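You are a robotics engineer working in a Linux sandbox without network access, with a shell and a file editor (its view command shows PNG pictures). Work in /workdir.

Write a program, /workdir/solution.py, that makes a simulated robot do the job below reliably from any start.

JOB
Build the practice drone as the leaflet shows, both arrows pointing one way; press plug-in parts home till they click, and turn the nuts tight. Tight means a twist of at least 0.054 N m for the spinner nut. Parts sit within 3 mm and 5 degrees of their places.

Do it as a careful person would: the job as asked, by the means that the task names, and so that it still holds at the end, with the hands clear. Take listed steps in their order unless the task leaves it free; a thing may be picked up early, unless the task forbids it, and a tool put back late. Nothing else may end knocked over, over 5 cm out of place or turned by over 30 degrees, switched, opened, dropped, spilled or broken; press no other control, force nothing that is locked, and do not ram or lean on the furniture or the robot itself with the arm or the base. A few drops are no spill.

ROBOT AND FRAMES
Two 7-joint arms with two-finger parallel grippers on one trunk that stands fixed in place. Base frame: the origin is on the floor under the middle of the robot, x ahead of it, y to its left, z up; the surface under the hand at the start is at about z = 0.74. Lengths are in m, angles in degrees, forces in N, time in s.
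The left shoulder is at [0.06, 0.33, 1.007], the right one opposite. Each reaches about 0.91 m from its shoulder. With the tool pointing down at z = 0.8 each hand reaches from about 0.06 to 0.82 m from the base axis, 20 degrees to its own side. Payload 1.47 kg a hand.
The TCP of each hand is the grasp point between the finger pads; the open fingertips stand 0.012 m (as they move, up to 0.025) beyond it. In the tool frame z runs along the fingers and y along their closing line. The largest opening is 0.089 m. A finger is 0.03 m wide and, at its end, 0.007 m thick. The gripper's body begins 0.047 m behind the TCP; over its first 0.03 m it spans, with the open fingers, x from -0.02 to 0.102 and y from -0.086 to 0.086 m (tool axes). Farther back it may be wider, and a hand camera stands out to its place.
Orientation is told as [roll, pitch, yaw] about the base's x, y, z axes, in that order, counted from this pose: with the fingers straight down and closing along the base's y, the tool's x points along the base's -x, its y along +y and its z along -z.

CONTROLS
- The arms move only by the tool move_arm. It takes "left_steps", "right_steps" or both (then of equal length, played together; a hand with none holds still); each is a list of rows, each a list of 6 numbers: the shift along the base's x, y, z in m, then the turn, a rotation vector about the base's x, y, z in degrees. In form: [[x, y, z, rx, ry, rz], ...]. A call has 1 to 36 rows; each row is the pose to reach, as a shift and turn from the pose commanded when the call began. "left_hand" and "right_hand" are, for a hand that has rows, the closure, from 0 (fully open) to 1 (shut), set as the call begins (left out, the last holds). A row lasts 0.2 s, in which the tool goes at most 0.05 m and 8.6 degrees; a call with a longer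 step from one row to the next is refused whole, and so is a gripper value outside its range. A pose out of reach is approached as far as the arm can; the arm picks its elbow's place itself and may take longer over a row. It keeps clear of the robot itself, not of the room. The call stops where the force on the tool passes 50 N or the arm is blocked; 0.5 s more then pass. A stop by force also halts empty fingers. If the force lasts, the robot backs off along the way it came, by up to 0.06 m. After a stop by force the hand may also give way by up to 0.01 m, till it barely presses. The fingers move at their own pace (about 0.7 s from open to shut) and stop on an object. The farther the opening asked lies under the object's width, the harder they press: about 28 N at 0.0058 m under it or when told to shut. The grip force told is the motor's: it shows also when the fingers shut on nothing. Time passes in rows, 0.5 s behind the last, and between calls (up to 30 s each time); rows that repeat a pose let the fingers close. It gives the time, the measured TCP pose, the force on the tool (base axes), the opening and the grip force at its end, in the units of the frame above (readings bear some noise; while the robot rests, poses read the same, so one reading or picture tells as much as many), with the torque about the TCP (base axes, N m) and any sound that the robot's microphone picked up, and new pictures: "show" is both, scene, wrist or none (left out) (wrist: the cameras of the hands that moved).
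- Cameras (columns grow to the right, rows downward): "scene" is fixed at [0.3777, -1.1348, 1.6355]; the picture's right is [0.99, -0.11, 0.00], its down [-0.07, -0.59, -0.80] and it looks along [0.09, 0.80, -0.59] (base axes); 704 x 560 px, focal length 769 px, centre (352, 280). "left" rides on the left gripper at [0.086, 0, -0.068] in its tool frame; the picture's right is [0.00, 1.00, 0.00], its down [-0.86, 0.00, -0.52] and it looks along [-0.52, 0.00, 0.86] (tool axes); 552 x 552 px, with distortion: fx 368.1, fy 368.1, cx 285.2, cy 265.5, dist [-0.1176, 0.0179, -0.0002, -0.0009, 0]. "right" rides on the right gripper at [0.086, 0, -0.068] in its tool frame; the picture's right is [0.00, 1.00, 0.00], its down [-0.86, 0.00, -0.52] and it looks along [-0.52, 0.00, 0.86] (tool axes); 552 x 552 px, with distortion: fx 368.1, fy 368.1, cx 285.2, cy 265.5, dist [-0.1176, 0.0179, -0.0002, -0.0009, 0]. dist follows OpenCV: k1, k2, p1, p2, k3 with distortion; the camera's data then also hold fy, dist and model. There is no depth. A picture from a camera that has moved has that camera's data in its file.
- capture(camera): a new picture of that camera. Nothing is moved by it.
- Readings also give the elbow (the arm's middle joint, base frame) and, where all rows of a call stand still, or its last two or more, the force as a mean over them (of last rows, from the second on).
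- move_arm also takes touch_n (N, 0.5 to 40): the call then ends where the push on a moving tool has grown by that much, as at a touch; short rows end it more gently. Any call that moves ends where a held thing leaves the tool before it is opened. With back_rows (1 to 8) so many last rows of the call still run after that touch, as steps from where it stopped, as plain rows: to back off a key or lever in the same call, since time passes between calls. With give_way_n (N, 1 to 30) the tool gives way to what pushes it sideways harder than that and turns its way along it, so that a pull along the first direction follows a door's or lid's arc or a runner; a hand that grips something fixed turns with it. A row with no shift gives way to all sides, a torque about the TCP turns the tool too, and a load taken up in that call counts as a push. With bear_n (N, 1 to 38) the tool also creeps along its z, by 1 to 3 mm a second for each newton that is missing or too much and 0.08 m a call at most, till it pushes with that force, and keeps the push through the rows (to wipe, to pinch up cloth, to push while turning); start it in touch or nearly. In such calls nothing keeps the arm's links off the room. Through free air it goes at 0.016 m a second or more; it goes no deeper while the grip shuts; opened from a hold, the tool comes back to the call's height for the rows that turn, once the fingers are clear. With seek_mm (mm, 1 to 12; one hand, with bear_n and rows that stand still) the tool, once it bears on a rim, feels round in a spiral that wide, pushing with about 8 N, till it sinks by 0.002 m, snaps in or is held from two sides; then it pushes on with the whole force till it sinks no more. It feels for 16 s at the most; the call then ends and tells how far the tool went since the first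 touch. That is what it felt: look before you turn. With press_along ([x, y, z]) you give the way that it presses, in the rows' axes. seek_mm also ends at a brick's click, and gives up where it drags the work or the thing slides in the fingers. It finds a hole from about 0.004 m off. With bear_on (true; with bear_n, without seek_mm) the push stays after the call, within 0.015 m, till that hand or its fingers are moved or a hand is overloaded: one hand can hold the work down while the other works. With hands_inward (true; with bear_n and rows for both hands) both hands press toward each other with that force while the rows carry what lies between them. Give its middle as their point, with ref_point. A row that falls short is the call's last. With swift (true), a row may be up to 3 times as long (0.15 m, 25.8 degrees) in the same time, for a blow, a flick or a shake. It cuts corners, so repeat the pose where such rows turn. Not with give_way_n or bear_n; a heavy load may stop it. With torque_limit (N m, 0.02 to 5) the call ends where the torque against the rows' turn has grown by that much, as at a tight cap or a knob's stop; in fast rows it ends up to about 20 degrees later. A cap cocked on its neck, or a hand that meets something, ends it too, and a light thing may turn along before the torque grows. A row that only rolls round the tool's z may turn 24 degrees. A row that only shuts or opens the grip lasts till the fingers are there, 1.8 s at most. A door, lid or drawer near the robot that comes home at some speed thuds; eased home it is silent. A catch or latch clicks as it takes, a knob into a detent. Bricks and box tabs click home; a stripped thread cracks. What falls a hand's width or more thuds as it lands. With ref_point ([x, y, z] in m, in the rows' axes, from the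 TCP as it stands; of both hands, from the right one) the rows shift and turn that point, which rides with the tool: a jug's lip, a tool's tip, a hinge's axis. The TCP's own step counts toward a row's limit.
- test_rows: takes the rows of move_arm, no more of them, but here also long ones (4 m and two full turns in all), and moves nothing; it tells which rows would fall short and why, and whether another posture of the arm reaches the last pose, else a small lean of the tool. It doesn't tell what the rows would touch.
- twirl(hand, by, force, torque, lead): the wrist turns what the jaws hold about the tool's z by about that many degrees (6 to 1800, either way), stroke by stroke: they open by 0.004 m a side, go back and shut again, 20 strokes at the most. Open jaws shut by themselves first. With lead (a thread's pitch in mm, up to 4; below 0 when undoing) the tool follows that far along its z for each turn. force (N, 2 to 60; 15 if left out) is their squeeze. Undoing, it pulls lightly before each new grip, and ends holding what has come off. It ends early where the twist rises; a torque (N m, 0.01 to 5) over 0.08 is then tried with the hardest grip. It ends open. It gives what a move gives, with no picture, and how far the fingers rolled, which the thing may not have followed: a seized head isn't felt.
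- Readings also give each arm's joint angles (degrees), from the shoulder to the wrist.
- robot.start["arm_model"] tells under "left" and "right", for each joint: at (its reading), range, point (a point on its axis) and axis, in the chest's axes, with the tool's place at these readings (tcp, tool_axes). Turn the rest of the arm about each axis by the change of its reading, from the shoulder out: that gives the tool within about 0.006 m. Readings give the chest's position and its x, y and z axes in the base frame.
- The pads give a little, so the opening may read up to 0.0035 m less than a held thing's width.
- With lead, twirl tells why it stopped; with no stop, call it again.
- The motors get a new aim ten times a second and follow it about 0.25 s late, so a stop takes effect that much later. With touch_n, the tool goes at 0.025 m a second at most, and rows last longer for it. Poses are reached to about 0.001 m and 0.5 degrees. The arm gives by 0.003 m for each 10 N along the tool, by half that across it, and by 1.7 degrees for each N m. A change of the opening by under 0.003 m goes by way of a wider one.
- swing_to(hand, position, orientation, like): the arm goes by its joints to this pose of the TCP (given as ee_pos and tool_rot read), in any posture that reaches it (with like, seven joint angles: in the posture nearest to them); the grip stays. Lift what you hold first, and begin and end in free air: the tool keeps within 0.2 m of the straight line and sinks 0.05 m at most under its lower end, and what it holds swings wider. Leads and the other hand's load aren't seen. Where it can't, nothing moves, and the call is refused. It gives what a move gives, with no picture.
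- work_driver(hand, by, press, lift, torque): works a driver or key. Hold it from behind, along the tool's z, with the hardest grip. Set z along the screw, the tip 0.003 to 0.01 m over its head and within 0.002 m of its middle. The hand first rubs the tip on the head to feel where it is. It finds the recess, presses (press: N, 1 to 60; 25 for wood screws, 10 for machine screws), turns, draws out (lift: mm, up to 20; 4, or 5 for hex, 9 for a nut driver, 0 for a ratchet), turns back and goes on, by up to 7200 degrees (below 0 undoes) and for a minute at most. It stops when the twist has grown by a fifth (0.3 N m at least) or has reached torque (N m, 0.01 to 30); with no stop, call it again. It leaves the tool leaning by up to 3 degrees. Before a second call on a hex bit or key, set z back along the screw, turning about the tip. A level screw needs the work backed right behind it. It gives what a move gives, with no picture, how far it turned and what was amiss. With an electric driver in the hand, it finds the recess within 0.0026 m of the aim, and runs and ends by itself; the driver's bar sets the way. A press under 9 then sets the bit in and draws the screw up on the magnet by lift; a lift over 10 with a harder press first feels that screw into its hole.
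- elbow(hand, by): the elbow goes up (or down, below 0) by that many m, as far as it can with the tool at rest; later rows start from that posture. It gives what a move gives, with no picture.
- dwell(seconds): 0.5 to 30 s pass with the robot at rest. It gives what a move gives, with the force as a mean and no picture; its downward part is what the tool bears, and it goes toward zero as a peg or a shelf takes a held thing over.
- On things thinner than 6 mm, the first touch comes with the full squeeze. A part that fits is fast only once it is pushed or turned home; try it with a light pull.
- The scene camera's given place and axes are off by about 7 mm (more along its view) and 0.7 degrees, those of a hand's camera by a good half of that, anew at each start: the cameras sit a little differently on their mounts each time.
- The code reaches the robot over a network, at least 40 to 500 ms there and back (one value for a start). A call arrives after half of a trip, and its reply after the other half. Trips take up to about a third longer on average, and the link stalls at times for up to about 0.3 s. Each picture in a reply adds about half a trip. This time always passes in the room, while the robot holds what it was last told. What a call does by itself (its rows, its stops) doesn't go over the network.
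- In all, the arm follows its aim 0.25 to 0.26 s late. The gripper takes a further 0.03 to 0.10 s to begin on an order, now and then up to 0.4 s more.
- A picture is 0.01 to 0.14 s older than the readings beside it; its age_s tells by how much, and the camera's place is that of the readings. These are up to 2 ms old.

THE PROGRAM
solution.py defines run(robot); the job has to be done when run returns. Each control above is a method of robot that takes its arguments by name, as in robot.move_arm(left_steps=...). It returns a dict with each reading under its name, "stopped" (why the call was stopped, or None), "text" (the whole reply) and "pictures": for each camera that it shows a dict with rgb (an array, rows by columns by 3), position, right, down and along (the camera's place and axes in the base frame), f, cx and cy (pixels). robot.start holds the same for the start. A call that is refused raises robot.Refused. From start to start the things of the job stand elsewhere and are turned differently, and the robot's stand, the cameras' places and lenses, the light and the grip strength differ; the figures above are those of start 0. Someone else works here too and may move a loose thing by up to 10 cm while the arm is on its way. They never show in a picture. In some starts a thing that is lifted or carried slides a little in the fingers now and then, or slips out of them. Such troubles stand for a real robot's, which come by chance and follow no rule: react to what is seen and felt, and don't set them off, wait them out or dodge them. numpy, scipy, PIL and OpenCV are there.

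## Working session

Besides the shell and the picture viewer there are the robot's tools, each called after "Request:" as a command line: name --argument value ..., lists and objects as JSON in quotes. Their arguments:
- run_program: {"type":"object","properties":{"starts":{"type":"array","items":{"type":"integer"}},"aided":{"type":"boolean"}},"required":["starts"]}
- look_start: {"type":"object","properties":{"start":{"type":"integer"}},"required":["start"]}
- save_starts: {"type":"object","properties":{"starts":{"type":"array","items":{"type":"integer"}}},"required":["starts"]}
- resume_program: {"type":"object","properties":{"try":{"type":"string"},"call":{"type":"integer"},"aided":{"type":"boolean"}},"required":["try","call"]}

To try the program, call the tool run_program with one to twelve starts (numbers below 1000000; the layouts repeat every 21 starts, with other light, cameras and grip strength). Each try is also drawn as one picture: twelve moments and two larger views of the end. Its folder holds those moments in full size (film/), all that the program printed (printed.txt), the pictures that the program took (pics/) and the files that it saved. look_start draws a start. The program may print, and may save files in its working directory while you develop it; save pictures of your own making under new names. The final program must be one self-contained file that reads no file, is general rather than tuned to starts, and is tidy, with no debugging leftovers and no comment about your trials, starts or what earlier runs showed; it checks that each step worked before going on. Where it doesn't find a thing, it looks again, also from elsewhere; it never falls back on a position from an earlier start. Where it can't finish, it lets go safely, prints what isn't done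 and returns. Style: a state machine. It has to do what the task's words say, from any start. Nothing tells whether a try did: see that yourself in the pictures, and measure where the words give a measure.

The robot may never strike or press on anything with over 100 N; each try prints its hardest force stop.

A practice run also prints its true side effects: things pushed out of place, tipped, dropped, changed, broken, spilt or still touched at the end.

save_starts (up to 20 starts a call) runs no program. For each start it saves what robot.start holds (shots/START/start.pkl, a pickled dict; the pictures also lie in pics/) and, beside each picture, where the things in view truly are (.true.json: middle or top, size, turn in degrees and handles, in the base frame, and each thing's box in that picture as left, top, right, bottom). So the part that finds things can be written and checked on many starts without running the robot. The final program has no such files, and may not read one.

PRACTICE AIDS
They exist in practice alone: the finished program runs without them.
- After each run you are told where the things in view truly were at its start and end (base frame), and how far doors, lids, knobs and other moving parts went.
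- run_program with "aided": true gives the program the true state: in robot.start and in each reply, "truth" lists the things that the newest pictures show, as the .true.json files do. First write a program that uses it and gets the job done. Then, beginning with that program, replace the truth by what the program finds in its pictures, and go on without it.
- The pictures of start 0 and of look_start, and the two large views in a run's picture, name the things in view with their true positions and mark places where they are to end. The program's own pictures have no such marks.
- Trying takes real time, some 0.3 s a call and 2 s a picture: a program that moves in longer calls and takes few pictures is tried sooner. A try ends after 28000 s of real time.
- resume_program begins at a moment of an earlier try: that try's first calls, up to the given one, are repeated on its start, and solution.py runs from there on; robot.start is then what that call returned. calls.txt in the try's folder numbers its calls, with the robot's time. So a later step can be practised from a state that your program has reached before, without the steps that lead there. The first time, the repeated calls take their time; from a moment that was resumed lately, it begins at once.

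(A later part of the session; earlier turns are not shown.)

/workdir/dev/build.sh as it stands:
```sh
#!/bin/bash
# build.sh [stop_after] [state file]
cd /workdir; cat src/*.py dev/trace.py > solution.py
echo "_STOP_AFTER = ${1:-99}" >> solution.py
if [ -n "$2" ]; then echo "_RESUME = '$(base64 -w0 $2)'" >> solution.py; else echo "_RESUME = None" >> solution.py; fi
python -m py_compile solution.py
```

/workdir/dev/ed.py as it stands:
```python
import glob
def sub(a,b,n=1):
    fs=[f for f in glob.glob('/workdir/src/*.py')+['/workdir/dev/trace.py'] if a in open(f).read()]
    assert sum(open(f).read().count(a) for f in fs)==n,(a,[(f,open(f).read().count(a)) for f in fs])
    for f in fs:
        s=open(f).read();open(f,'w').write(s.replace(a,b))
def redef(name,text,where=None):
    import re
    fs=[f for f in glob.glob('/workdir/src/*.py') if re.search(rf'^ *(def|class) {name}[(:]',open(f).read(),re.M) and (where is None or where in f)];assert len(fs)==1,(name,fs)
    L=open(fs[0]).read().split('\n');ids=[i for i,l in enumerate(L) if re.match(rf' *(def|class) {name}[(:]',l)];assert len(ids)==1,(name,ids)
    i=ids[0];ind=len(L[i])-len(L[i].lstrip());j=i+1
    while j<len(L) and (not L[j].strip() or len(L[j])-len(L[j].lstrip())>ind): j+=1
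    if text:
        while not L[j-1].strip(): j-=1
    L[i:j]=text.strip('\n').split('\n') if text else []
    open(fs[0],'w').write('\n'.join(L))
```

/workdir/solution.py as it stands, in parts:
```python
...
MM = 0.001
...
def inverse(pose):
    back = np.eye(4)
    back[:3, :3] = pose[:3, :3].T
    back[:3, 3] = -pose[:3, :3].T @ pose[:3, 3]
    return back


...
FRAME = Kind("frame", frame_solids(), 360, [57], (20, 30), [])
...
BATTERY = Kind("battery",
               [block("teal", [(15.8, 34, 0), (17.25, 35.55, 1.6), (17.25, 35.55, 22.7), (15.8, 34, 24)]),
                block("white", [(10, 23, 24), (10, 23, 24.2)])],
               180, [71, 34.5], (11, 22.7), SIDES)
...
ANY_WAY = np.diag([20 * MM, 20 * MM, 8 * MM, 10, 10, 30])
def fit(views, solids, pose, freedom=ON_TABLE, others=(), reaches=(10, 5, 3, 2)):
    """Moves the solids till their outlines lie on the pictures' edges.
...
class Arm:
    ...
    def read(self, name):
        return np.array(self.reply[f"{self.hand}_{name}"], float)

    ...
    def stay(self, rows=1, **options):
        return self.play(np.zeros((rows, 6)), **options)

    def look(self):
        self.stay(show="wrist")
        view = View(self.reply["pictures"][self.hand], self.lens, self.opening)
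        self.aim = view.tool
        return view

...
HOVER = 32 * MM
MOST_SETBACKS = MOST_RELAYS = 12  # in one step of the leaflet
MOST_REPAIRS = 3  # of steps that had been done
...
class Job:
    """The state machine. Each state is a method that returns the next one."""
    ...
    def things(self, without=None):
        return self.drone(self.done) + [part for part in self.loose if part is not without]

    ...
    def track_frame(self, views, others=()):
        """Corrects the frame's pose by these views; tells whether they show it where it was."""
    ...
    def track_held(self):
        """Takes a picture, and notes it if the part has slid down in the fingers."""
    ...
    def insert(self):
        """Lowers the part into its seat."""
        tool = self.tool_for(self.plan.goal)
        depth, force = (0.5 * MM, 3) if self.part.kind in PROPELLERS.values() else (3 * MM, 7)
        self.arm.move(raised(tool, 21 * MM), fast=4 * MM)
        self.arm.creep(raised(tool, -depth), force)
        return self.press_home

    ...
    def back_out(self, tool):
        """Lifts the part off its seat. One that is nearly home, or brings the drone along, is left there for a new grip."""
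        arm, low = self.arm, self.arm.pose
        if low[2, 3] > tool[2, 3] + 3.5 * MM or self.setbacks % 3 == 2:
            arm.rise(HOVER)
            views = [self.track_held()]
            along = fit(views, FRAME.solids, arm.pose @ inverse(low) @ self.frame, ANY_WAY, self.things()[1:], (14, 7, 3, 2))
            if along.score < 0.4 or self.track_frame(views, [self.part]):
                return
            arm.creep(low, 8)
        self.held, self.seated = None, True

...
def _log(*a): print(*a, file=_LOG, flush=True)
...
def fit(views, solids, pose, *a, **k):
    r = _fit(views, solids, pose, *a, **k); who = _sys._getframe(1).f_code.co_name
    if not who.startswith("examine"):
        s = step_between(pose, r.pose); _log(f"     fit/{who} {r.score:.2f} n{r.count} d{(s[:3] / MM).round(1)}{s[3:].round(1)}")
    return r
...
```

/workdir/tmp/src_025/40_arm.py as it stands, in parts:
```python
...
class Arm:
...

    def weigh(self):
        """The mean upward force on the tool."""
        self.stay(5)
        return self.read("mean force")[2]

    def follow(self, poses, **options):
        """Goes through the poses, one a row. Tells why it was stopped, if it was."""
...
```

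```bash
cd /workdir/dev; python - <<'EOF'
import sys; sys.path.insert(0,'/workdir/dev')
from ed import *
sub('''            views = [self.track_held()]
            along = fit(views, FRAME.solids, arm.pose @ inverse(low) @ self.frame, ANY_WAY, self.things()[1:], (14, 7, 3, 2))
            if along.score < 0.4 or self.track_frame(views, [self.part]):
                return
''','''            if arm.weigh() < HEAVIEST:
                return
''')
sub('''    def look(self):
''','''    def weigh(self):
        self.stay(10)
        return -self.read("mean force")[2]

    def look(self):
''')
sub('''MOST_SETBACKS = MOST_RELAYS''','''HEAVIEST = 1.6  # N; no single part weighs as much
MOST_SETBACKS = MOST_RELAYS''')
EOF
cd ..; dev/build.sh 3 runs/030_start70/state_0117.pkz; cat >> solution.py <<'EOF'
GIVE = -1.5 * MM
_bo = Job.back_out
def _bo2(self, tool):
    global GIVE
    GIVE = 1.4 * MM
    if not self.setbacks: self.setbacks = 2
    _log("back_out"); return _bo(self, tool)
Job.back_out = _bo2
EOF
```

```text
(no output)
```

Request:
resume_program --try "030_start70" --call 117 --aided true

```text
start 70: the program ran to its end; ended at 351 s after 27 calls; force stops 0; side effects: none; picture: runs/034_start70/film.png
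truly, at the start (base frame, m): practice drone frame middle [0.624, 0.087, 0.761], turned -91.0 degrees; black propeller middle [0.714, 0.474, 0.761], turned -5.0 degrees; orange propeller middle [0.705, 0.366, 0.761], turned -5.0 degrees; black propeller middle [0.709, 0.42, 0.761], turned -5.0 degrees; orange propeller middle [0.7, 0.312, 0.761], turned -5.0 degrees; red motor middle [0.456, 0.119, 0.763], turned -166.0 degrees; green motor middle [0.56, 0.26, 0.763], turned -31.0 degrees; blue motor middle [0.56, 0.349, 0.763], turned 52.0 degrees; yellow motor middle [0.435, 0.582, 0.763], turned -162.0 degrees; spinner nut middle [0.62, -0.262, 0.751], turned 165.0 degrees; spinner nut middle [0.447, 0.022, 0.751], turned 121.0 degrees; spinner nut middle [0.516, -0.252, 0.759], turned 136.0 degrees; spinner nut middle [0.513, -0.075, 0.751], turned 106.0 degrees; flight controller middle [0.557, -0.22, 0.757], turned -77.0 degrees; white canopy middle [0.769, -0.286, 0.753], turned 35.0 degrees; flight battery middle [0.77, -0.112, 0.752], turned -127.0 degrees
truly, at the end (base frame, m): practice drone frame middle [0.622, 0.085, 0.761], turned -91.0 degrees; black propeller middle [0.714, 0.474, 0.761], turned -5.0 degrees; orange propeller middle [0.705, 0.366, 0.761], turned -5.0 degrees; black propeller middle [0.709, 0.42, 0.761], turned -5.0 degrees; orange propeller middle [0.7, 0.312, 0.761], turned -5.0 degrees; red motor middle [0.456, 0.119, 0.763], turned -166.0 degrees; green motor middle [0.56, 0.26, 0.763], turned -31.0 degrees; blue motor middle [0.56, 0.349, 0.763], turned 52.0 degrees; yellow motor middle [0.435, 0.582, 0.763], turned -162.0 degrees; spinner nut middle [0.62, -0.262, 0.751], turned 165.0 degrees; spinner nut middle [0.447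, 0.022, 0.751], turned 121.0 degrees; spinner nut middle [0.516, -0.252, 0.759], turned 136.0 degrees; spinner nut middle [0.513, -0.075, 0.751], turned 106.0 degrees; white canopy middle [0.669, 0.084, 0.783], turned 90.0 degrees; flight battery middle [0.592, 0.085, 0.783], turned -90.0 degrees; antenna mast middle [0.671, -0.155, 0.77], turned 44.0 degrees
done 3/16 sim 351.0 real 75
```

```bash
cd /workdir; grep -v genexpr runs/034_start70/trace.txt | sed -n '/^insert/,$p' | cut -c1-170 | head -50
```

```text
insert [battery] real 48
  139 333.9 r move_4  [593.8  85.9  86.2] y-1.2 t20.0 F[-0.1 -0.1 -0.7] w34.6 J=[  1  90 -23  38  58]   
  140 337.6 r move_17 {'touch_n': 7} [593.1  85.7  71.9] y-1.2 t20.1 F[0.  0.  0.1] w34.6 J=[  0  90 -23  36  59]  the force on the tool changed by as much as was asked 
press_home [battery] real 55
  141 345.7 r move_3 {'bear_n': 12, 'seek_mm': 3} [591.1  85.9  67.2] y-0.5 t19.9 F[-1.6  2.3  1.8] w34.6 J=[  0  90 -23  36  59] ['snap'] it sank and bears again, or is 
  142 347.3 r move_3 {'hand': 0.52} [592.   84.8  67.3] y-0.5 t19.9 F[ 0.3 -0.2 -0.2] w43.3 J=[  0  90 -23  36  58]   
  143 350.0 r move_10  [591.   84.7 117.3] y-0.5 t19.9 F[ 0.3  0.1 -0.4] w43.3 J=[  2  90 -22  41  56]   
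check [battery] real 73
  144 351.0 r move_1 {'show': 'wrist'} [591.1  84.7 117.2] y-0.5 t19.9 F[-0.1  0.3  0.4] w43.3 J=[  2  90 -22  41  56]   
     fit/track_frame 0.79 n653 d[-2.3 -0.7  0. ][0.  0.  0.3]
     fit/seen_at_seat 0.93 n164 d[ 0.4 -0.1  2.1][0.  0.  0.2]
## Fitted: battery
   TRUTH check [('frame', [0.622, 0.085, 0.761], -91.0, 0), ('ttery', [0.592, 0.085, 0.783], -90.0, 0)] []
## done 3/16 sim 351.0 real 75
```

```bash
cd /workdir; cat >> solution.py <<'EOF'
GIVE = -4 * MM
BATTERY.band = np.array([9.8, 22.7]) * MM
EOF
```

```text
(no output)
```

Request:
resume_program --try "030_start70" --call 117 --aided true

```text
start 70: the program ran to its end; ended at 458 s after 62 calls; force stops 0; side effects: none; picture: runs/035_start70/film.png
truly, at the start (base frame, m): practice drone frame middle [0.624, 0.087, 0.761], turned -91.0 degrees; black propeller middle [0.714, 0.474, 0.761], turned -5.0 degrees; orange propeller middle [0.705, 0.366, 0.761], turned -5.0 degrees; black propeller middle [0.709, 0.42, 0.761], turned -5.0 degrees; orange propeller middle [0.7, 0.312, 0.761], turned -5.0 degrees; red motor middle [0.456, 0.119, 0.763], turned -166.0 degrees; green motor middle [0.56, 0.26, 0.763], turned -31.0 degrees; blue motor middle [0.56, 0.349, 0.763], turned 52.0 degrees; yellow motor middle [0.435, 0.582, 0.763], turned -162.0 degrees; spinner nut middle [0.62, -0.262, 0.751], turned 165.0 degrees; spinner nut middle [0.447, 0.022, 0.751], turned 121.0 degrees; spinner nut middle [0.516, -0.252, 0.759], turned 136.0 degrees; spinner nut middle [0.513, -0.075, 0.751], turned 106.0 degrees; flight controller middle [0.557, -0.22, 0.757], turned -77.0 degrees; white canopy middle [0.769, -0.286, 0.753], turned 35.0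 degrees; flight battery middle [0.77, -0.112, 0.752], turned -127.0 degrees
truly, at the end (base frame, m): practice drone frame middle [0.617, 0.096, 0.761], turned -91.0 degrees; black propeller middle [0.714, 0.474, 0.761], turned -5.0 degrees; orange propeller middle [0.705, 0.366, 0.761], turned -5.0 degrees; black propeller middle [0.709, 0.42, 0.761], turned -5.0 degrees; orange propeller middle [0.7, 0.312, 0.761], turned -5.0 degrees; red motor middle [0.456, 0.119, 0.763], turned -166.0 degrees; green motor middle [0.56, 0.26, 0.763], turned -31.0 degrees; blue motor middle [0.56, 0.349, 0.763], turned 52.0 degrees; yellow motor middle [0.435, 0.582, 0.763], turned -162.0 degrees; spinner nut middle [0.62, -0.262, 0.751], turned 165.0 degrees; spinner nut middle [0.447, 0.022, 0.751], turned 121.0 degrees; spinner nut middle [0.516, -0.252, 0.759], turned 136.0 degrees; spinner nut middle [0.513, -0.075, 0.751], turned 106.0 degrees; white canopy middle [0.664, 0.096, 0.783], turned 89.0 degrees; flight battery middle [0.587, 0.097, 0.783], turned -91.0 degrees; antenna mast middle [0.671, -0.155, 0.77], turned 44.0 degrees
Trying again: the battery did not go home
done 3/16 sim 457.6 real 139
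```

```bash
cd /workdir; grep -v genexpr runs/035_start70/trace.txt | sed -n '/^insert/,$p' | cut -c1-150 | head -50
```

```text
insert [battery] real 36
  139 333.5 r move_4  [592.6  86.7  85.6] y-0.7 t20.0 F[ 0.5 -0.8 -1.2] w34.8 J=[  1  90 -23  38  58]   
  140 337.4 r move_17 {'touch_n': 7} [592.8  85.9  69.9] y-0.7 t20.2 F[ 1.1  0.4 -0.3] w34.8 J=[  1  90 -23  36  59]  the force on the tool changed by
press_home [battery] real 41
  141 353.6 r move_3 {'bear_n': 12, 'seek_mm': 3} [584.9  91.9  67. ] y0.1 t19.0 F[-3.9 -6.5  9.5] w34.8 J=[  1  89 -23  38  58]   {'the right tool we
  142 360.9 r move_33 {'bear_n': 12} [585.9  97.7  66.9] y-0.2 t19.4 F[-0.9 -0.5 10.3] w35.3 J=[  1  89 -22  37  59]   
back_out
  143 363.3 r move_8  [583.1  95.8  88.8] y0.5 t18.8 F[ 0.2 -1.2 -4.4] w35.3 J=[  1  89 -22  40  57]   
  144 366.0 r move_10  [583.   95.9  89. ] y0.5 t18.8 F[ 0.5  0.1 -4.5] w35.3 J=[  1  89 -22  40  57]   
  145 369.8 r move_15 {'touch_n': 8} [586.3  97.2  67.9] y-0.2 t19.4 F[ 0.   0.1 -3.2] w35.0 J=[  0  89 -22  37  58]   
## Trying again: the battery did not go home
recover [battery] real 82
  146 370.8 r move_1  [586.3  97.3  68.1] y-0.2 t19.4 F[-0.5 -0.1 -3.3] w35.0 J=[  0  89 -22  37  58]   
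  147 372.4 r move_3 {'hand': 0.51} [586.4  97.3  68.1] y-0.2 t19.4 F[-0.2 -0.6 -0.1] w43.2 J=[  0  89 -22  37  58]   
  148 375.1 r move_10  [586.4  98.  117.3] y-0.2 t19.4 F[0.  0.4 0. ] w43.2 J=[  2  87 -21  43  56]   
  149 378.5 r move_13  [572.3  86.8 220.9] y-0.2 t19.4 F[ 1.1 -0.7 -0.5] w43.2 J=[  3  86 -18  54  52]   
  150 381.9 r swing  [ 330.9 -599.9  309.8] y-44.7 t0.1 F[ 0.5 -0.2 -0.7] w43.2 J=[  0 122   0  77   0]   
  151 386.7 r move_20 {'hand': 0.0} [ 452.6 -164.9  268.3] y75.6 t0.0 F[ 0.5  0.  -0.8] w88.9 J=[ 24 121   4  69 -57]   
  152 391.2 r move_15 {'hand': 0.0} [533.5 125.4 240.9] y156.2 t0.1 F[-0.5  0.2  0.5] w88.9 J=[  34   56  -23   85 -102]   
  153 392.1 r move_1 {'show': 'wrist'} [532.7 125.8 240.7] y156.3 t0.1 F[ 0.  -0.9  0.4] w88.9 J=[  34   56  -23   85 -102]   
  154 397.0 r move_20 {'hand': 0.0} [579.2  76.1 252.3] y62.4 t24.0 F[0.2 0.1 0.2] w88.9 J=[ 28  93   0  44 -27]   
  155 399.6 r move_9 {'hand': 0.0} [592.8  63.8 256.3] y36.5 t30.6 F[-0.1  0.  -0.4] w88.9 J=[ 18 103 -10  30   7]   
  156 400.7 r move_1 {'show': 'wrist'} [592.9  63.7 256.3] y36.5 t30.6 F[-0.7  0.2  0.7] w88.9 J=[ 18 103 -10  30   6]   
     fit/track_frame 0.82 n1092 d[-6.5 10.7  0. ][ 0.   0.  -0.1]
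regrip [battery] real 103
  157 404.3 r swing  [ 331.2 -599.8  310.1] y-44.9 t0.2 F[ 0.1 -0.4 -0.4] w88.9 J=[  0 122   0  77   0]   
  158 409.8 l move_20 {'hand': 0.48} [522.7 226.4 165.6] y10.9 t0.4 F[ 1.  -1.5 -0.3] w45.7 J=[ 32 122  -4  54  26]   
  159 412.6 l move_10 {'hand': 0.48} [586.3  98.3 117.4] y-0.9 t0.1 F[ 0.4  0.1 -0.1] w45.7 J=[ 34 100 -20  56  36]   
  160 414.3 l move_1 {'show': 'wrist'} [587.1  97.6 117.4] y-0.9 t0.1 F[-0.1  0.3  0.4] w45.7 J=[ 34  99 -20  56  36]   
     fit/track_frame 0.82 n667 d[-1.  -0.2  0. ][0. 0. 0.]
  161 415.5 l move_1  [586.3  96.8 117.4] y-0.9 t0.1 F[0.2 0.9 0. ] w45.7 J=[ 34  99 -20  56  36]   
  162 419.5 l move_16 {'touch_n': 5} [587.   96.7  69.4] y-0.9 t0.4 F[ 0.3 -0.1  0.9] w45.7 J=[ 31 100 -23  51  38]   
  163 421.5 l move_4 {'hand': 1.0} [587.2  96.8  70.1] y-0.8 t0.4 F[-0.3  1.1  0. ] w35.2 J=[ 31 100 -23  51  38]   
press_home [battery] real 114
  164 423.4 l move_3 {'bear_n': 12, 'seek_mm': 3} [586.8  96.7  68.6] y-1.4 t0.3 F[-0.8  1.3  0. ] w35.2 J=[ 31 101 -23  50  37] ['snap'] it sank and 
  165 424.9 l move_3 {'hand': 0.52} [586.8  96.7  68.6] y-1.4 t0.3 F[ 1.   0.3 -0.1] w42.9 J=[ 31 101 -23  50  37]   
  166 427.7 l move_10  [587.4  96.4 118. ] y-1.4 t0.3 F[-0.2 -0.1  0.5] w42.9 J=[ 33  99 -20  56  35]   
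check [battery] real 118
  167 428.7 l move_1 {'show': 'wrist'} [587.5  96.5 118. ] y-1.4 t0.3 F[ 0.6  0.4 -0.5] w42.9 J=[ 33  99 -20  56  35]   
     fit/track_frame 0.85 n663 d[ 0.  -0.1  0. ][0. 0. 0.]
     fit/seen_at_seat 0.93 n170 d[1.2 0.  2.3][ 0.   0.  -0.2]
  168 433.8 l move_20 {'hand': 0.0} [578.9   8.1 235.8] y-108.4 t0.1 F[-0.4  0.  -0.6] w88.4 J=[ 53  77 -30  80 -60]   
  169 435.4 l move_4 {'hand': 0.0} [577.    4.7 240.3] y-112.6 t0.1 F[-0.2 -0.2 -0.2] w88.4 J=[ 53  76 -30  80 -64]   
  170 436.4 l move_1 {'show': 'wrist'} [577.1   4.9 240.2] y-112.6 t0.1 F[ 0.2 -0.3 -0.4] w88.4 J=[ 53  76 -30  80 -64]   
  171 441.3 l move_20 {'hand': 0.0} [593.8 125.7 256.8] y-53.5 t30.5 F[-0.1 -1.2 -0.2] w88.4 J=[ 72 118  15  35 -48]   
  172 442.2 l move_1 {'hand': 0.0} [593.9 127.3 257.1] y-53.1 t31.0 F[ 0.4 -0.2  0. ] w88.4 J=[ 73 119  17  34 -48]   
  173 443.2 l move_1 {'show': 'wrist'} [593.7 127.3 256.8] y-53.1 t30.9 F[-0.5 -0.5 -0.6] w88.4 J=[ 73 119  17  34 -48]   
     fit/track_frame 0.86 n1089 d[ 0.  -0.2  0. ][ 0.   0.  -0.1]
  174 444.7 l elbow {'by': 0.2} [593.7 127.3 256.9] y-53.1 t30.9 F[ 1.1 -0.1  0. ] w88.4 J=[ 73 119  17  34 -48]   
  175 449.1 l move_18 {'hand': 0.0} [603.1  89.9 145.4] y-23.8 t0.2 F[ 0.5 -0.1  0.6] w88.4 J=[ 39  92 -24  62  15]   
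```

```bash
cd /workdir && ls src dev runs | head -150 && wc -l src/*.py
```

```text
dev:
a.py
base0.py
build.sh
c1.py
c2.py
crop.py
ctx.sh
drop.py
dry.py
e1.py
e10.py
e2.py
e3.py
e4.py
e5.py
e6.py
e7.py
e8.py
e9.py
ed.py
f1.py
f2.py
last.py
lib.py
mem.py
mont.py
n1.py
n10.py
n11.py
n12.py
n13.py
n14.py
n15.py
n16.py
n17.py
n18.py
n2.py
n3.py
n4.py
n5.py
n6.py
n7.py
n8.py
n9.py
names.py
nl.py
nm.py
nut.sh
pic.py
pops.py
pz.py
q.py
s1.py
shapes.py
t1.py
t2.py
t3.py
trace.py
u1.py
u2.py
u3.py
u4.py
u5.py
u6.py
v0.py
v1.py
v2.py
v3.py
v4.py
v5.py
v6.py
w1.py
w2.py
w3.py
w4.py
why.sh
x1.py
x2.py
x3.py
x4.py
xr.sh
y1.py
y2.py
z1.py
z2.py
z3.py
z4.py
z5.py
z6.py
z7.py
z8.py

runs:
003_start0
004_start0
005_start0
006_start0
007_start0
008_start0
009_start0
010_start0
011_start0
012_start0
013_start21
013_start22
013_start23
014_start24
014_start25
014_start26
014_start27
014_start28
014_start29
014_start30
014_start31
014_start32
014_start33
014_start34
014_start35
015_start21
015_start22
015_start31
015_start34
016_start21
017_start22
017_start23
017_start24
017_start30
017_start32
017_start36
017_start37
017_start38
018_start21
019_start21
020_start21
021_start21
021_start33
022_start40
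022_start41
023_start25
023_start26
023_start27
023_start31
023_start34
023_start35
023_start39
023_start40
024_start21
024_start22
024_start24
   100 src/00_head.py
    98 src/10_solids.py
   123 src/15_parts.py
   208 src/20_vision.py
   227 src/25_find.py
    94 src/27_nut.py
   124 src/30_space.py
   262 src/40_arm.py
   219 src/50_plan.py
   683 src/60_job.py
  2138 total
```

```bash
cd /workdir && cat dev/build.sh && cat dev/dry.py && ls runs/030* | head -30
```

```text
#!/bin/bash
# build.sh [stop_after] [state file]
cd /workdir; cat src/*.py dev/trace.py > solution.py
echo "_STOP_AFTER = ${1:-99}" >> solution.py
if [ -n "$2" ]; then echo "_RESUME = '$(base64 -w0 $2)'" >> solution.py; else echo "_RESUME = None" >> solution.py; fi
python -m py_compile solution.py
from u3 import *
def jobof(k):
    if os.path.exists(k): return load(k)
    job=load('runs/015_start31/state_0088.pkz')
    job.frame=pickle.load(open(f'tmp/cal_{k}.pkl','rb'))[0];job.ground.__dict__.update(pickle.load(open(f'tmp/ground_{k}.pkl','rb')))
    job.loose=[Part(KINDS_[n],p) for n,p in pickle.load(open(f'tmp/parts_{k}.pkl','rb'))];return job
if __name__=='__main__':
  for k in sys.argv[1:]:
    job=jobof(k);t0=time.time();out=f'== {k} frame {place(job.frame)[:2].round(2)}:'
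    for it in range(40):
        if not job.todo: break
        st=job.choose().__name__
        if st=='slide_frame':
            goal,b=plan_slide(job.arms,job.drone(job.done),job.ground,job.loose,[],job.distant)
            if not b:
                s=step_between(job.frame,goal);out+=f' SLIDE{(s[:2]*1e3).round()}{s[5]:.0f}'
                job.relocate_frame=lambda:None
                def use(a): raise GiveUp(a.hand)
                job.use=use
                try: job.slide_frame()
                except Exception as e: out+=f'({e})'
                job.frame=goal;continue
            job.slide_frame()
        if not job.part: out+=' MISSING';job.done.append(job.todo.pop(0));continue
        try: p=job.make_plan()
        except Setback: out+=' STRANDED';continue
        nm=job.part.kind.name.split();nm=nm[0][0]+nm[-1][:3]
        if not p: out+=f' {nm}:NOPLAN({place(job.part.pose).round(2)} {job.errand})';job.loose.remove(job.part);continue
        if job.direct: out+=f' {nm}:{p.arm.hand[0]}{p.grip.lean or ""}'+(f'(c{p.cost:.0f})' if p.cost>25 else '');job.loose.remove(job.part);job.done.append(job.todo.pop(0));job.relays=0
        else: out+=f' {nm}:{job.errand.upper()}-{p.arm.hand[0]}{p.grip.lean or ""}{place(p.goal)[:2].round(2)}t{tilt(p.goal):.0f}';job.part.pose=p.goal if tilt(p.goal)>30 else shift(np.r_[place(p.goal)[:2],TABLE])@turn(Z*bearing(p.goal[:3,0]));job.relays+=1
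    print(out,f'{time.time()-t0:.0f}s',flush=True)
runs/030_start66:
calls.txt
film
film.png
pics
printed.txt
solution.py
state_0061.pkz
state_0080.pkz
state_0107.pkz
state_0131.pkz
state_0157.pkz
state_0193.pkz
state_0215.pkz
state_0243.pkz
state_0271.pkz
state_0298.pkz
state_0325.pkz
state_0350.pkz
state_0376.pkz
state_0403.pkz
state_0429.pkz
state_0455.pkz
state_0481.pkz
state_0509.pkz
state_0554.pkz
state_0594.pkz
state_0635.pkz
state_0679.pkz
trace.txt
```

```bash
cd /workdir && cp -r src tmp/src_035 && dev/build.sh && python dev/names.py | head; S=""; for d in runs/027_* runs/028_* runs/029_* runs/030_*; do S="$S $(ls $d/state_*.pkz | head -1)"; done; echo $S | wc -w; set -- $S; (timeout 560 python dev/dry.py ${@:1:16} > tmp/dry_a.txt 2>&1 &) ; timeout 560 python dev/dry.py ${@:17:16} > tmp/dry_b.txt 2>&1; sleep 5; cut -c1-330 tmp/dry_a.txt tmp/dry_b.txt | sed 's/state_....\.pkz//' | head -40
```

```text
unused globals {'rotor', 'motor', 'run'}
32
== runs/027_start45/ frame [ 0.67 -0.02]: SLIDE[-90.  30.]0(left) fcon:r ccan:r bbat:r rmot:l snut:ASIDE-r[ 0.64 -0.25]t0 gmot:l10 snut:ASIDE-r[ 0.51 -0.21]t0 bmot:l ymot:l amas:r bpro:l bpro:l opro:l10(c32) opro:l snut:FIT-r[ 0.45 -0.22]t0 snut:l snut:r snut:r snut:r 25s
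== runs/027_start46/ frame [0.63 0.04]: fcon:r ccan:r bbat:r SLIDE[-90.  15.]-10(left) rmot:l gmot:l bmot:l snut:ASIDE-r[ 0.59 -0.22]t0 ymot:l amas:r bpro:l bpro:l opro:l opro:l snut:r snut:r snut:FIT-r[ 0.49 -0.13]t0 snut:l snut:r 26s
== runs/027_start47/ frame [0.6  0.15]: fcon:l ccan:r bbat:r20(c30) SLIDE[-90. -15.]-10(left) rmot:l snut:ASIDE-l[ 0.55 -0.1 ]t0 gmot:l bmot:r ymot:l amas:l bpro:l bpro:l opro:l opro:l snut:r snut:r snut:l snut:l 24s
== runs/027_start48/ frame [ 0.53 -0.03]: fcon:r ccan:r bbat:r rmot:r gmot:l snut:ASIDE-r[ 0.58 -0.29]t0 snut:ASIDE-r[ 0.58 -0.36]t0 bmot:l10 ymot:l amas:r bpro:l bpro:l10(c28) opro:l opro:l snut:r snut:r snut:r snut:FIT-r10[ 0.73 -0.36]t0 snut:r 25s
== runs/027_start49/ frame [0.62 0.09]: fcon:l10(c26) ccan:r10 bbat:r20(c31) SLIDE[-60. -15.]0(left) rmot:l snut:ASIDE-r[ 0.6  -0.15]t0 gmot:l snut:ASIDE-l[0.57 0.28]t0 bmot:l ymot:l amas:r bpro:l bpro:l opro:l10(c30) opro:l snut:FIT-r[ 0.56 -0.1 ]t0 snut:l snut:r snut:r snut:l 25s
== runs/027_start50/ frame [0.56 0.1 ]: fcon:r ccan:r bbat:FIT-r20[ 0.71 -0.16]t0 bbat:r SLIDE[-30. -30.]-10(left) rmot:l snut:ASIDE-r[ 0.56 -0.18]t0 gmot:l bmot:l ymot:r amas:r bpro:l bpro:l opro:l opro:l snut:l snut:r snut:r snut:l 23s
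== runs/027_start52/ frame [0.58 0.19]: fcon:l ccan:l bbat:l10 rmot:FIT-l37[0.5  0.56]t0 rmot:l gmot:l bmot:l ymot:l MISSING bpro:l bpro:l opro:l opro:l(c25) snut:r snut:l snut:FIT-r[ 0.58 -0.1 ]t0 snut:l snut:FIT-r[ 0.58 -0.1 ]t0 snut:l 20s
== runs/027_start54/ frame [0.54 0.  ]: fcon:r ccan:r bbat:r rmot:l snut:ASIDE-r[ 0.58 -0.22]t0 gmot:r bmot:l ymot:l amas:l bpro:l bpro:l opro:l10(c29) opro:l snut:FIT-r[ 0.37 -0.21]t0 snut:l snut:r snut:r MISSING 25s
== runs/028_start55/ frame [0.54 0.01]: fcon:r10 ccan:r bbat:r SLIDE[-15.  60.]-20(left) rmot:l gmot:l bmot:l ymot:l amas:r bpro:l bpro:l opro:l opro:l snut:r snut:r snut:r snut:FIT-r20[ 0.57 -0.11]t0 snut:l 18s
== runs/028_start56/ frame [0.49 0.01]: fcon:r ccan:r bbat:r30(c42) snut:ASIDE-l[ 0.49 -0.19]t0 rmot:l gmot:l bmot:l snut:ASIDE-r[ 0.58 -0.23]t0 ymot:l amas:r bpro:l bpro:l opro:l opro:l snut:FIT-r75[ 0.51 -0.53]t15 snut:r snut:r snut:l snut:r 22s
== runs/028_start60/ frame [0.63 0.14]: fcon:r ccan:r bbat:r20(c33) SLIDE[-75. -45.]-10(left) snut:ASIDE-r[ 0.48 -0.12]t0 rmot:l gmot:l bmot:l ymot:l amas:r10 bpro:l bpro:l opro:l opro:l snut:r snut:r snut:l snut:r 22s
== runs/028_start61/ frame [ 0.53 -0.07]: fcon:r ccan:r bbat:r rmot:l gmot:l10 bmot:r ymot:l10 amas:r bpro:l bpro:l10(c29) opro:l10(c29) opro:l snut:r snut:r snut:r snut:r 19s
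== runs/028_start62/ frame [0.65 0.11]: fcon:r ccan:r10(c33) bbat:l20(c31) snut:ASIDE-l[0.56 0.41]t0 SLIDE[-75.  30.]-20(left) snut:ASIDE-r[ 0.63 -0.14]t0 snut:ASIDE-r[ 0.69 -0.13]t0 rmot:l gmot:l bmot:l ymot:l amas:r20 bpro:l bpro:l10(c30) opro:l opro:l snut:r snut:r snut:l snut:l 27s
== runs/028_start68/ frame [0.6  0.15]: fcon:l ccan:r bbat:r20(c30) SLIDE[-90. -15.]-10(left) rmot:l snut:ASIDE-l[ 0.55 -0.1 ]t0 gmot:l bmot:r ymot:l amas:l bpro:l bpro:l opro:l opro:l snut:r snut:r snut:r snut:l 23s
== runs/028_start69/ frame [ 0.53 -0.03]: fcon:r ccan:r bbat:r rmot:r gmot:l snut:ASIDE-r[ 0.58 -0.29]t0 snut:ASIDE-r[ 0.58 -0.36]t0 bmot:l10 ymot:l amas:r bpro:l bpro:l10(c29) opro:l opro:l snut:r snut:r snut:r snut:FIT-r10[ 0.73 -0.36]t0 snut:r 23s
== runs/028_start73/ frame [0.58 0.19]: fcon:l ccan:l bbat:l10 rmot:FIT-l37[0.5  0.56]t0 rmot:l gmot:l bmot:l ymot:l MISSING bpro:l bpro:l opro:l opro:l snut:r snut:l snut:FIT-r[ 0.58 -0.1 ]t0 snut:l snut:FIT-r[ 0.58 -0.1 ]t0 snut:l 19s
== runs/029_start63/ frame [0.55 0.03]: fcon:r ccan:r bbat:r rmot:l10 snut:ASIDE-r[ 0.6  -0.21]t0 snut:ASIDE-l[0.53 0.26]t0 gmot:l bmot:l ymot:l amas:r bpro:l10(c28) bpro:l opro:l opro:l snut:r snut:r snut:l snut:FIT-r10[0.55 0.24]t0 snut:l 23s
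== runs/029_start64/ frame [0.62 0.17]: fcon:l ccan:r20(c50) bbat:l SLIDE[ -90. -135.]0(left) rmot:l gmot:l bmot:l ymot:l amas:r bpro:l bpro:l opro:l opro:l snut:l snut:r snut:r snut:r 20s
== runs/029_start65/ frame [0.71 0.1 ]: fcon:ASIDE-l[0.62 0.29]t0 SLIDE[-135.  -60.]-10(left) fcon:l ccan:r bbat:r rmot:l snut:ASIDE-r[ 0.67 -0.21]t0 snut:ASIDE-r[ 0.52 -0.4 ]t0 snut:ASIDE-l[0.59 0.25]t0 gmot:r bmot:l ymot:l amas:r bpro:l25(c41) bpro:l10(c33) opro:l10(c32) opro:l snut:FIT-l30[0.65 0.28]t0 snut:l sn
== runs/029_start72/ frame [0.66 0.1 ]: fcon:FIT-r20[0.48 0.1 ]t0 fcon:l ccan:r20(c38) bbat:r10 SLIDE[-90. -75.]0(left) rmot:l snut:ASIDE-r[ 0.68 -0.25]t0 snut:ASIDE-r10[ 0.73 -0.29]t0 gmot:l10 bmot:l ymot:l amas:r bpro:l bpro:l opro:l10(c31) opro:l snut:FIT-r10[0.57 0.23]t0 snut:l snut:r snut:r snut:r 32s
== runs/029_start74/ frame [0.71 0.1 ]: fcon:l ccan:r10 bmot:ASIDE-l[0.52 0.26]t0 snut:ASIDE-l[0.59 0.23]t0 SLIDE[-135.  -90.]-40(left) bbat:r20(c33) snut:ASIDE-r37[ 0.68 -0.24]t0 rmot:l gmot:l bmot:l ymot:l10 amas:r bpro:l bpro:l opro:l opro:l20(c36) snut:r snut:l snut:FIT-r10[0.58 0.22]t0 snut:l snut:r 29s
== runs/029_start80/ frame [ 0.65 -0.02]: fcon:r ccan:r bbat:r snut:ASIDE-r[ 0.66 -0.29]t0 SLIDE[-90. -15.]0(right) rmot:l20(c25) snut:ASIDE-l[ 0.43 -0.26]t0 gmot:l bmot:l ymot:l amas:r bpro:l25(c40) bpro:l opro:l(c26) opro:l snut:r snut:r snut:r snut:FIT-r[0.55 0.2 ]t0 snut:l 31s
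== runs/029_start90/ frame [ 0.53 -0.03]: fcon:r ccan:r bbat:r rmot:l gmot:l snut:ASIDE-r[ 0.58 -0.29]t0 snut:ASIDE-r[ 0.58 -0.36]t0 bmot:l10 ymot:l amas:r bpro:l bpro:l10(c29) opro:l opro:l snut:r snut:r snut:r snut:FIT-r10[ 0.73 -0.37]t0 snut:r 24s
== runs/029_start94/ frame [0.58 0.19]: fcon:l ccan:l bbat:l10 rmot:FIT-l37[0.5  0.56]t0 rmot:l gmot:l bmot:l ymot:l MISSING bpro:l bpro:l opro:l opro:l(c26) snut:r snut:l snut:FIT-r[ 0.58 -0.1 ]t0 snut:l snut:FIT-r[ 0.58 -0.1 ]t0 snut:l 20s
== runs/030_start66/ frame [ 0.67 -0.02]: SLIDE[-90.  30.]0(left) fcon:r ccan:r bbat:r rmot:l snut:ASIDE-r[ 0.64 -0.25]t0 gmot:l10 snut:ASIDE-r[ 0.51 -0.21]t0 bmot:l ymot:l amas:r bpro:l bpro:l opro:l10(c33) opro:l snut:FIT-r[ 0.45 -0.22]t0 snut:l snut:r snut:r snut:r 26s
== runs/030_start67/ frame [0.63 0.04]: fcon:l ccan:r bbat:r SLIDE[-90.  15.]-10(left) rmot:l gmot:l bmot:l snut:ASIDE-r[ 0.59 -0.22]t0 ymot:l amas:r bpro:l bpro:l opro:l opro:l snut:r snut:r snut:FIT-r[ 0.49 -0.13]t0 snut:l snut:r 24s
== runs/030_start70/ frame [0.62 0.09]: fcon:l10(c26) ccan:r10(c28) bbat:r20(c32) SLIDE[-60. -15.]0(left) rmot:l snut:ASIDE-r[ 0.62 -0.2 ]t0 gmot:l snut:ASIDE-l[0.57 0.28]t0 bmot:l ymot:l amas:r bpro:l bpro:l opro:l10(c30) opro:l snut:FIT-r[ 0.56 -0.1 ]t0 snut:l snut:r snut:r snut:l 24s
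== runs/030_start71/ frame [0.56 0.1 ]: fcon:r ccan:r bbat:FIT-r20[ 0.71 -0.16]t0 bbat:r SLIDE[-30. -30.]-10(left) rmot:l snut:ASIDE-r[ 0.56 -0.18]t0 gmot:l bmot:l ymot:r amas:r bpro:l bpro:l opro:l opro:l snut:l snut:r snut:r snut:l 21s
== runs/030_start75/ frame [0.54 0.  ]: fcon:r ccan:r bbat:r rmot:l snut:ASIDE-r[ 0.58 -0.22]t0 gmot:r bmot:l ymot:l amas:l bpro:l bpro:l opro:l10(c30) opro:l snut:FIT-r[ 0.37 -0.21]t0 snut:l snut:r snut:r MISSING 24s
== runs/030_start77/ frame [0.49 0.01]: fcon:r ccan:r bbat:r20(c34) snut:ASIDE-l[ 0.49 -0.19]t0 rmot:l gmot:l bmot:l snut:ASIDE-r[ 0.58 -0.23]t0 ymot:l amas:r bpro:l bpro:l opro:l opro:l snut:FIT-r75[ 0.51 -0.53]t15 snut:r snut:r snut:l snut:r 22s
== runs/030_start78/ frame [0.64 0.04]: fcon:l ccan:r25(c43) bbat:r SLIDE[-60. -45.]-20(left) snut:ASIDE-l[0.59 0.2 ]t0 rmot:l gmot:l bmot:r snut:ASIDE-r[ 0.64 -0.26]t0 ymot:l amas:l bpro:l bpro:l20(c39) opro:l opro:l snut:l snut:FIT-r10[0.59 0.2 ]t0 snut:l snut:r snut:r 30s
== runs/030_start79/ frame [0.56 0.08]: fcon:r ccan:r bbat:r snut:ASIDE-l[ 0.4  -0.11]t0 rmot:l gmot:l bmot:l snut:ASIDE-r[ 0.58 -0.19]t0 ymot:l amas:r bpro:l bpro:l opro:l opro:l snut:r snut:l snut:l snut:r 23s
```

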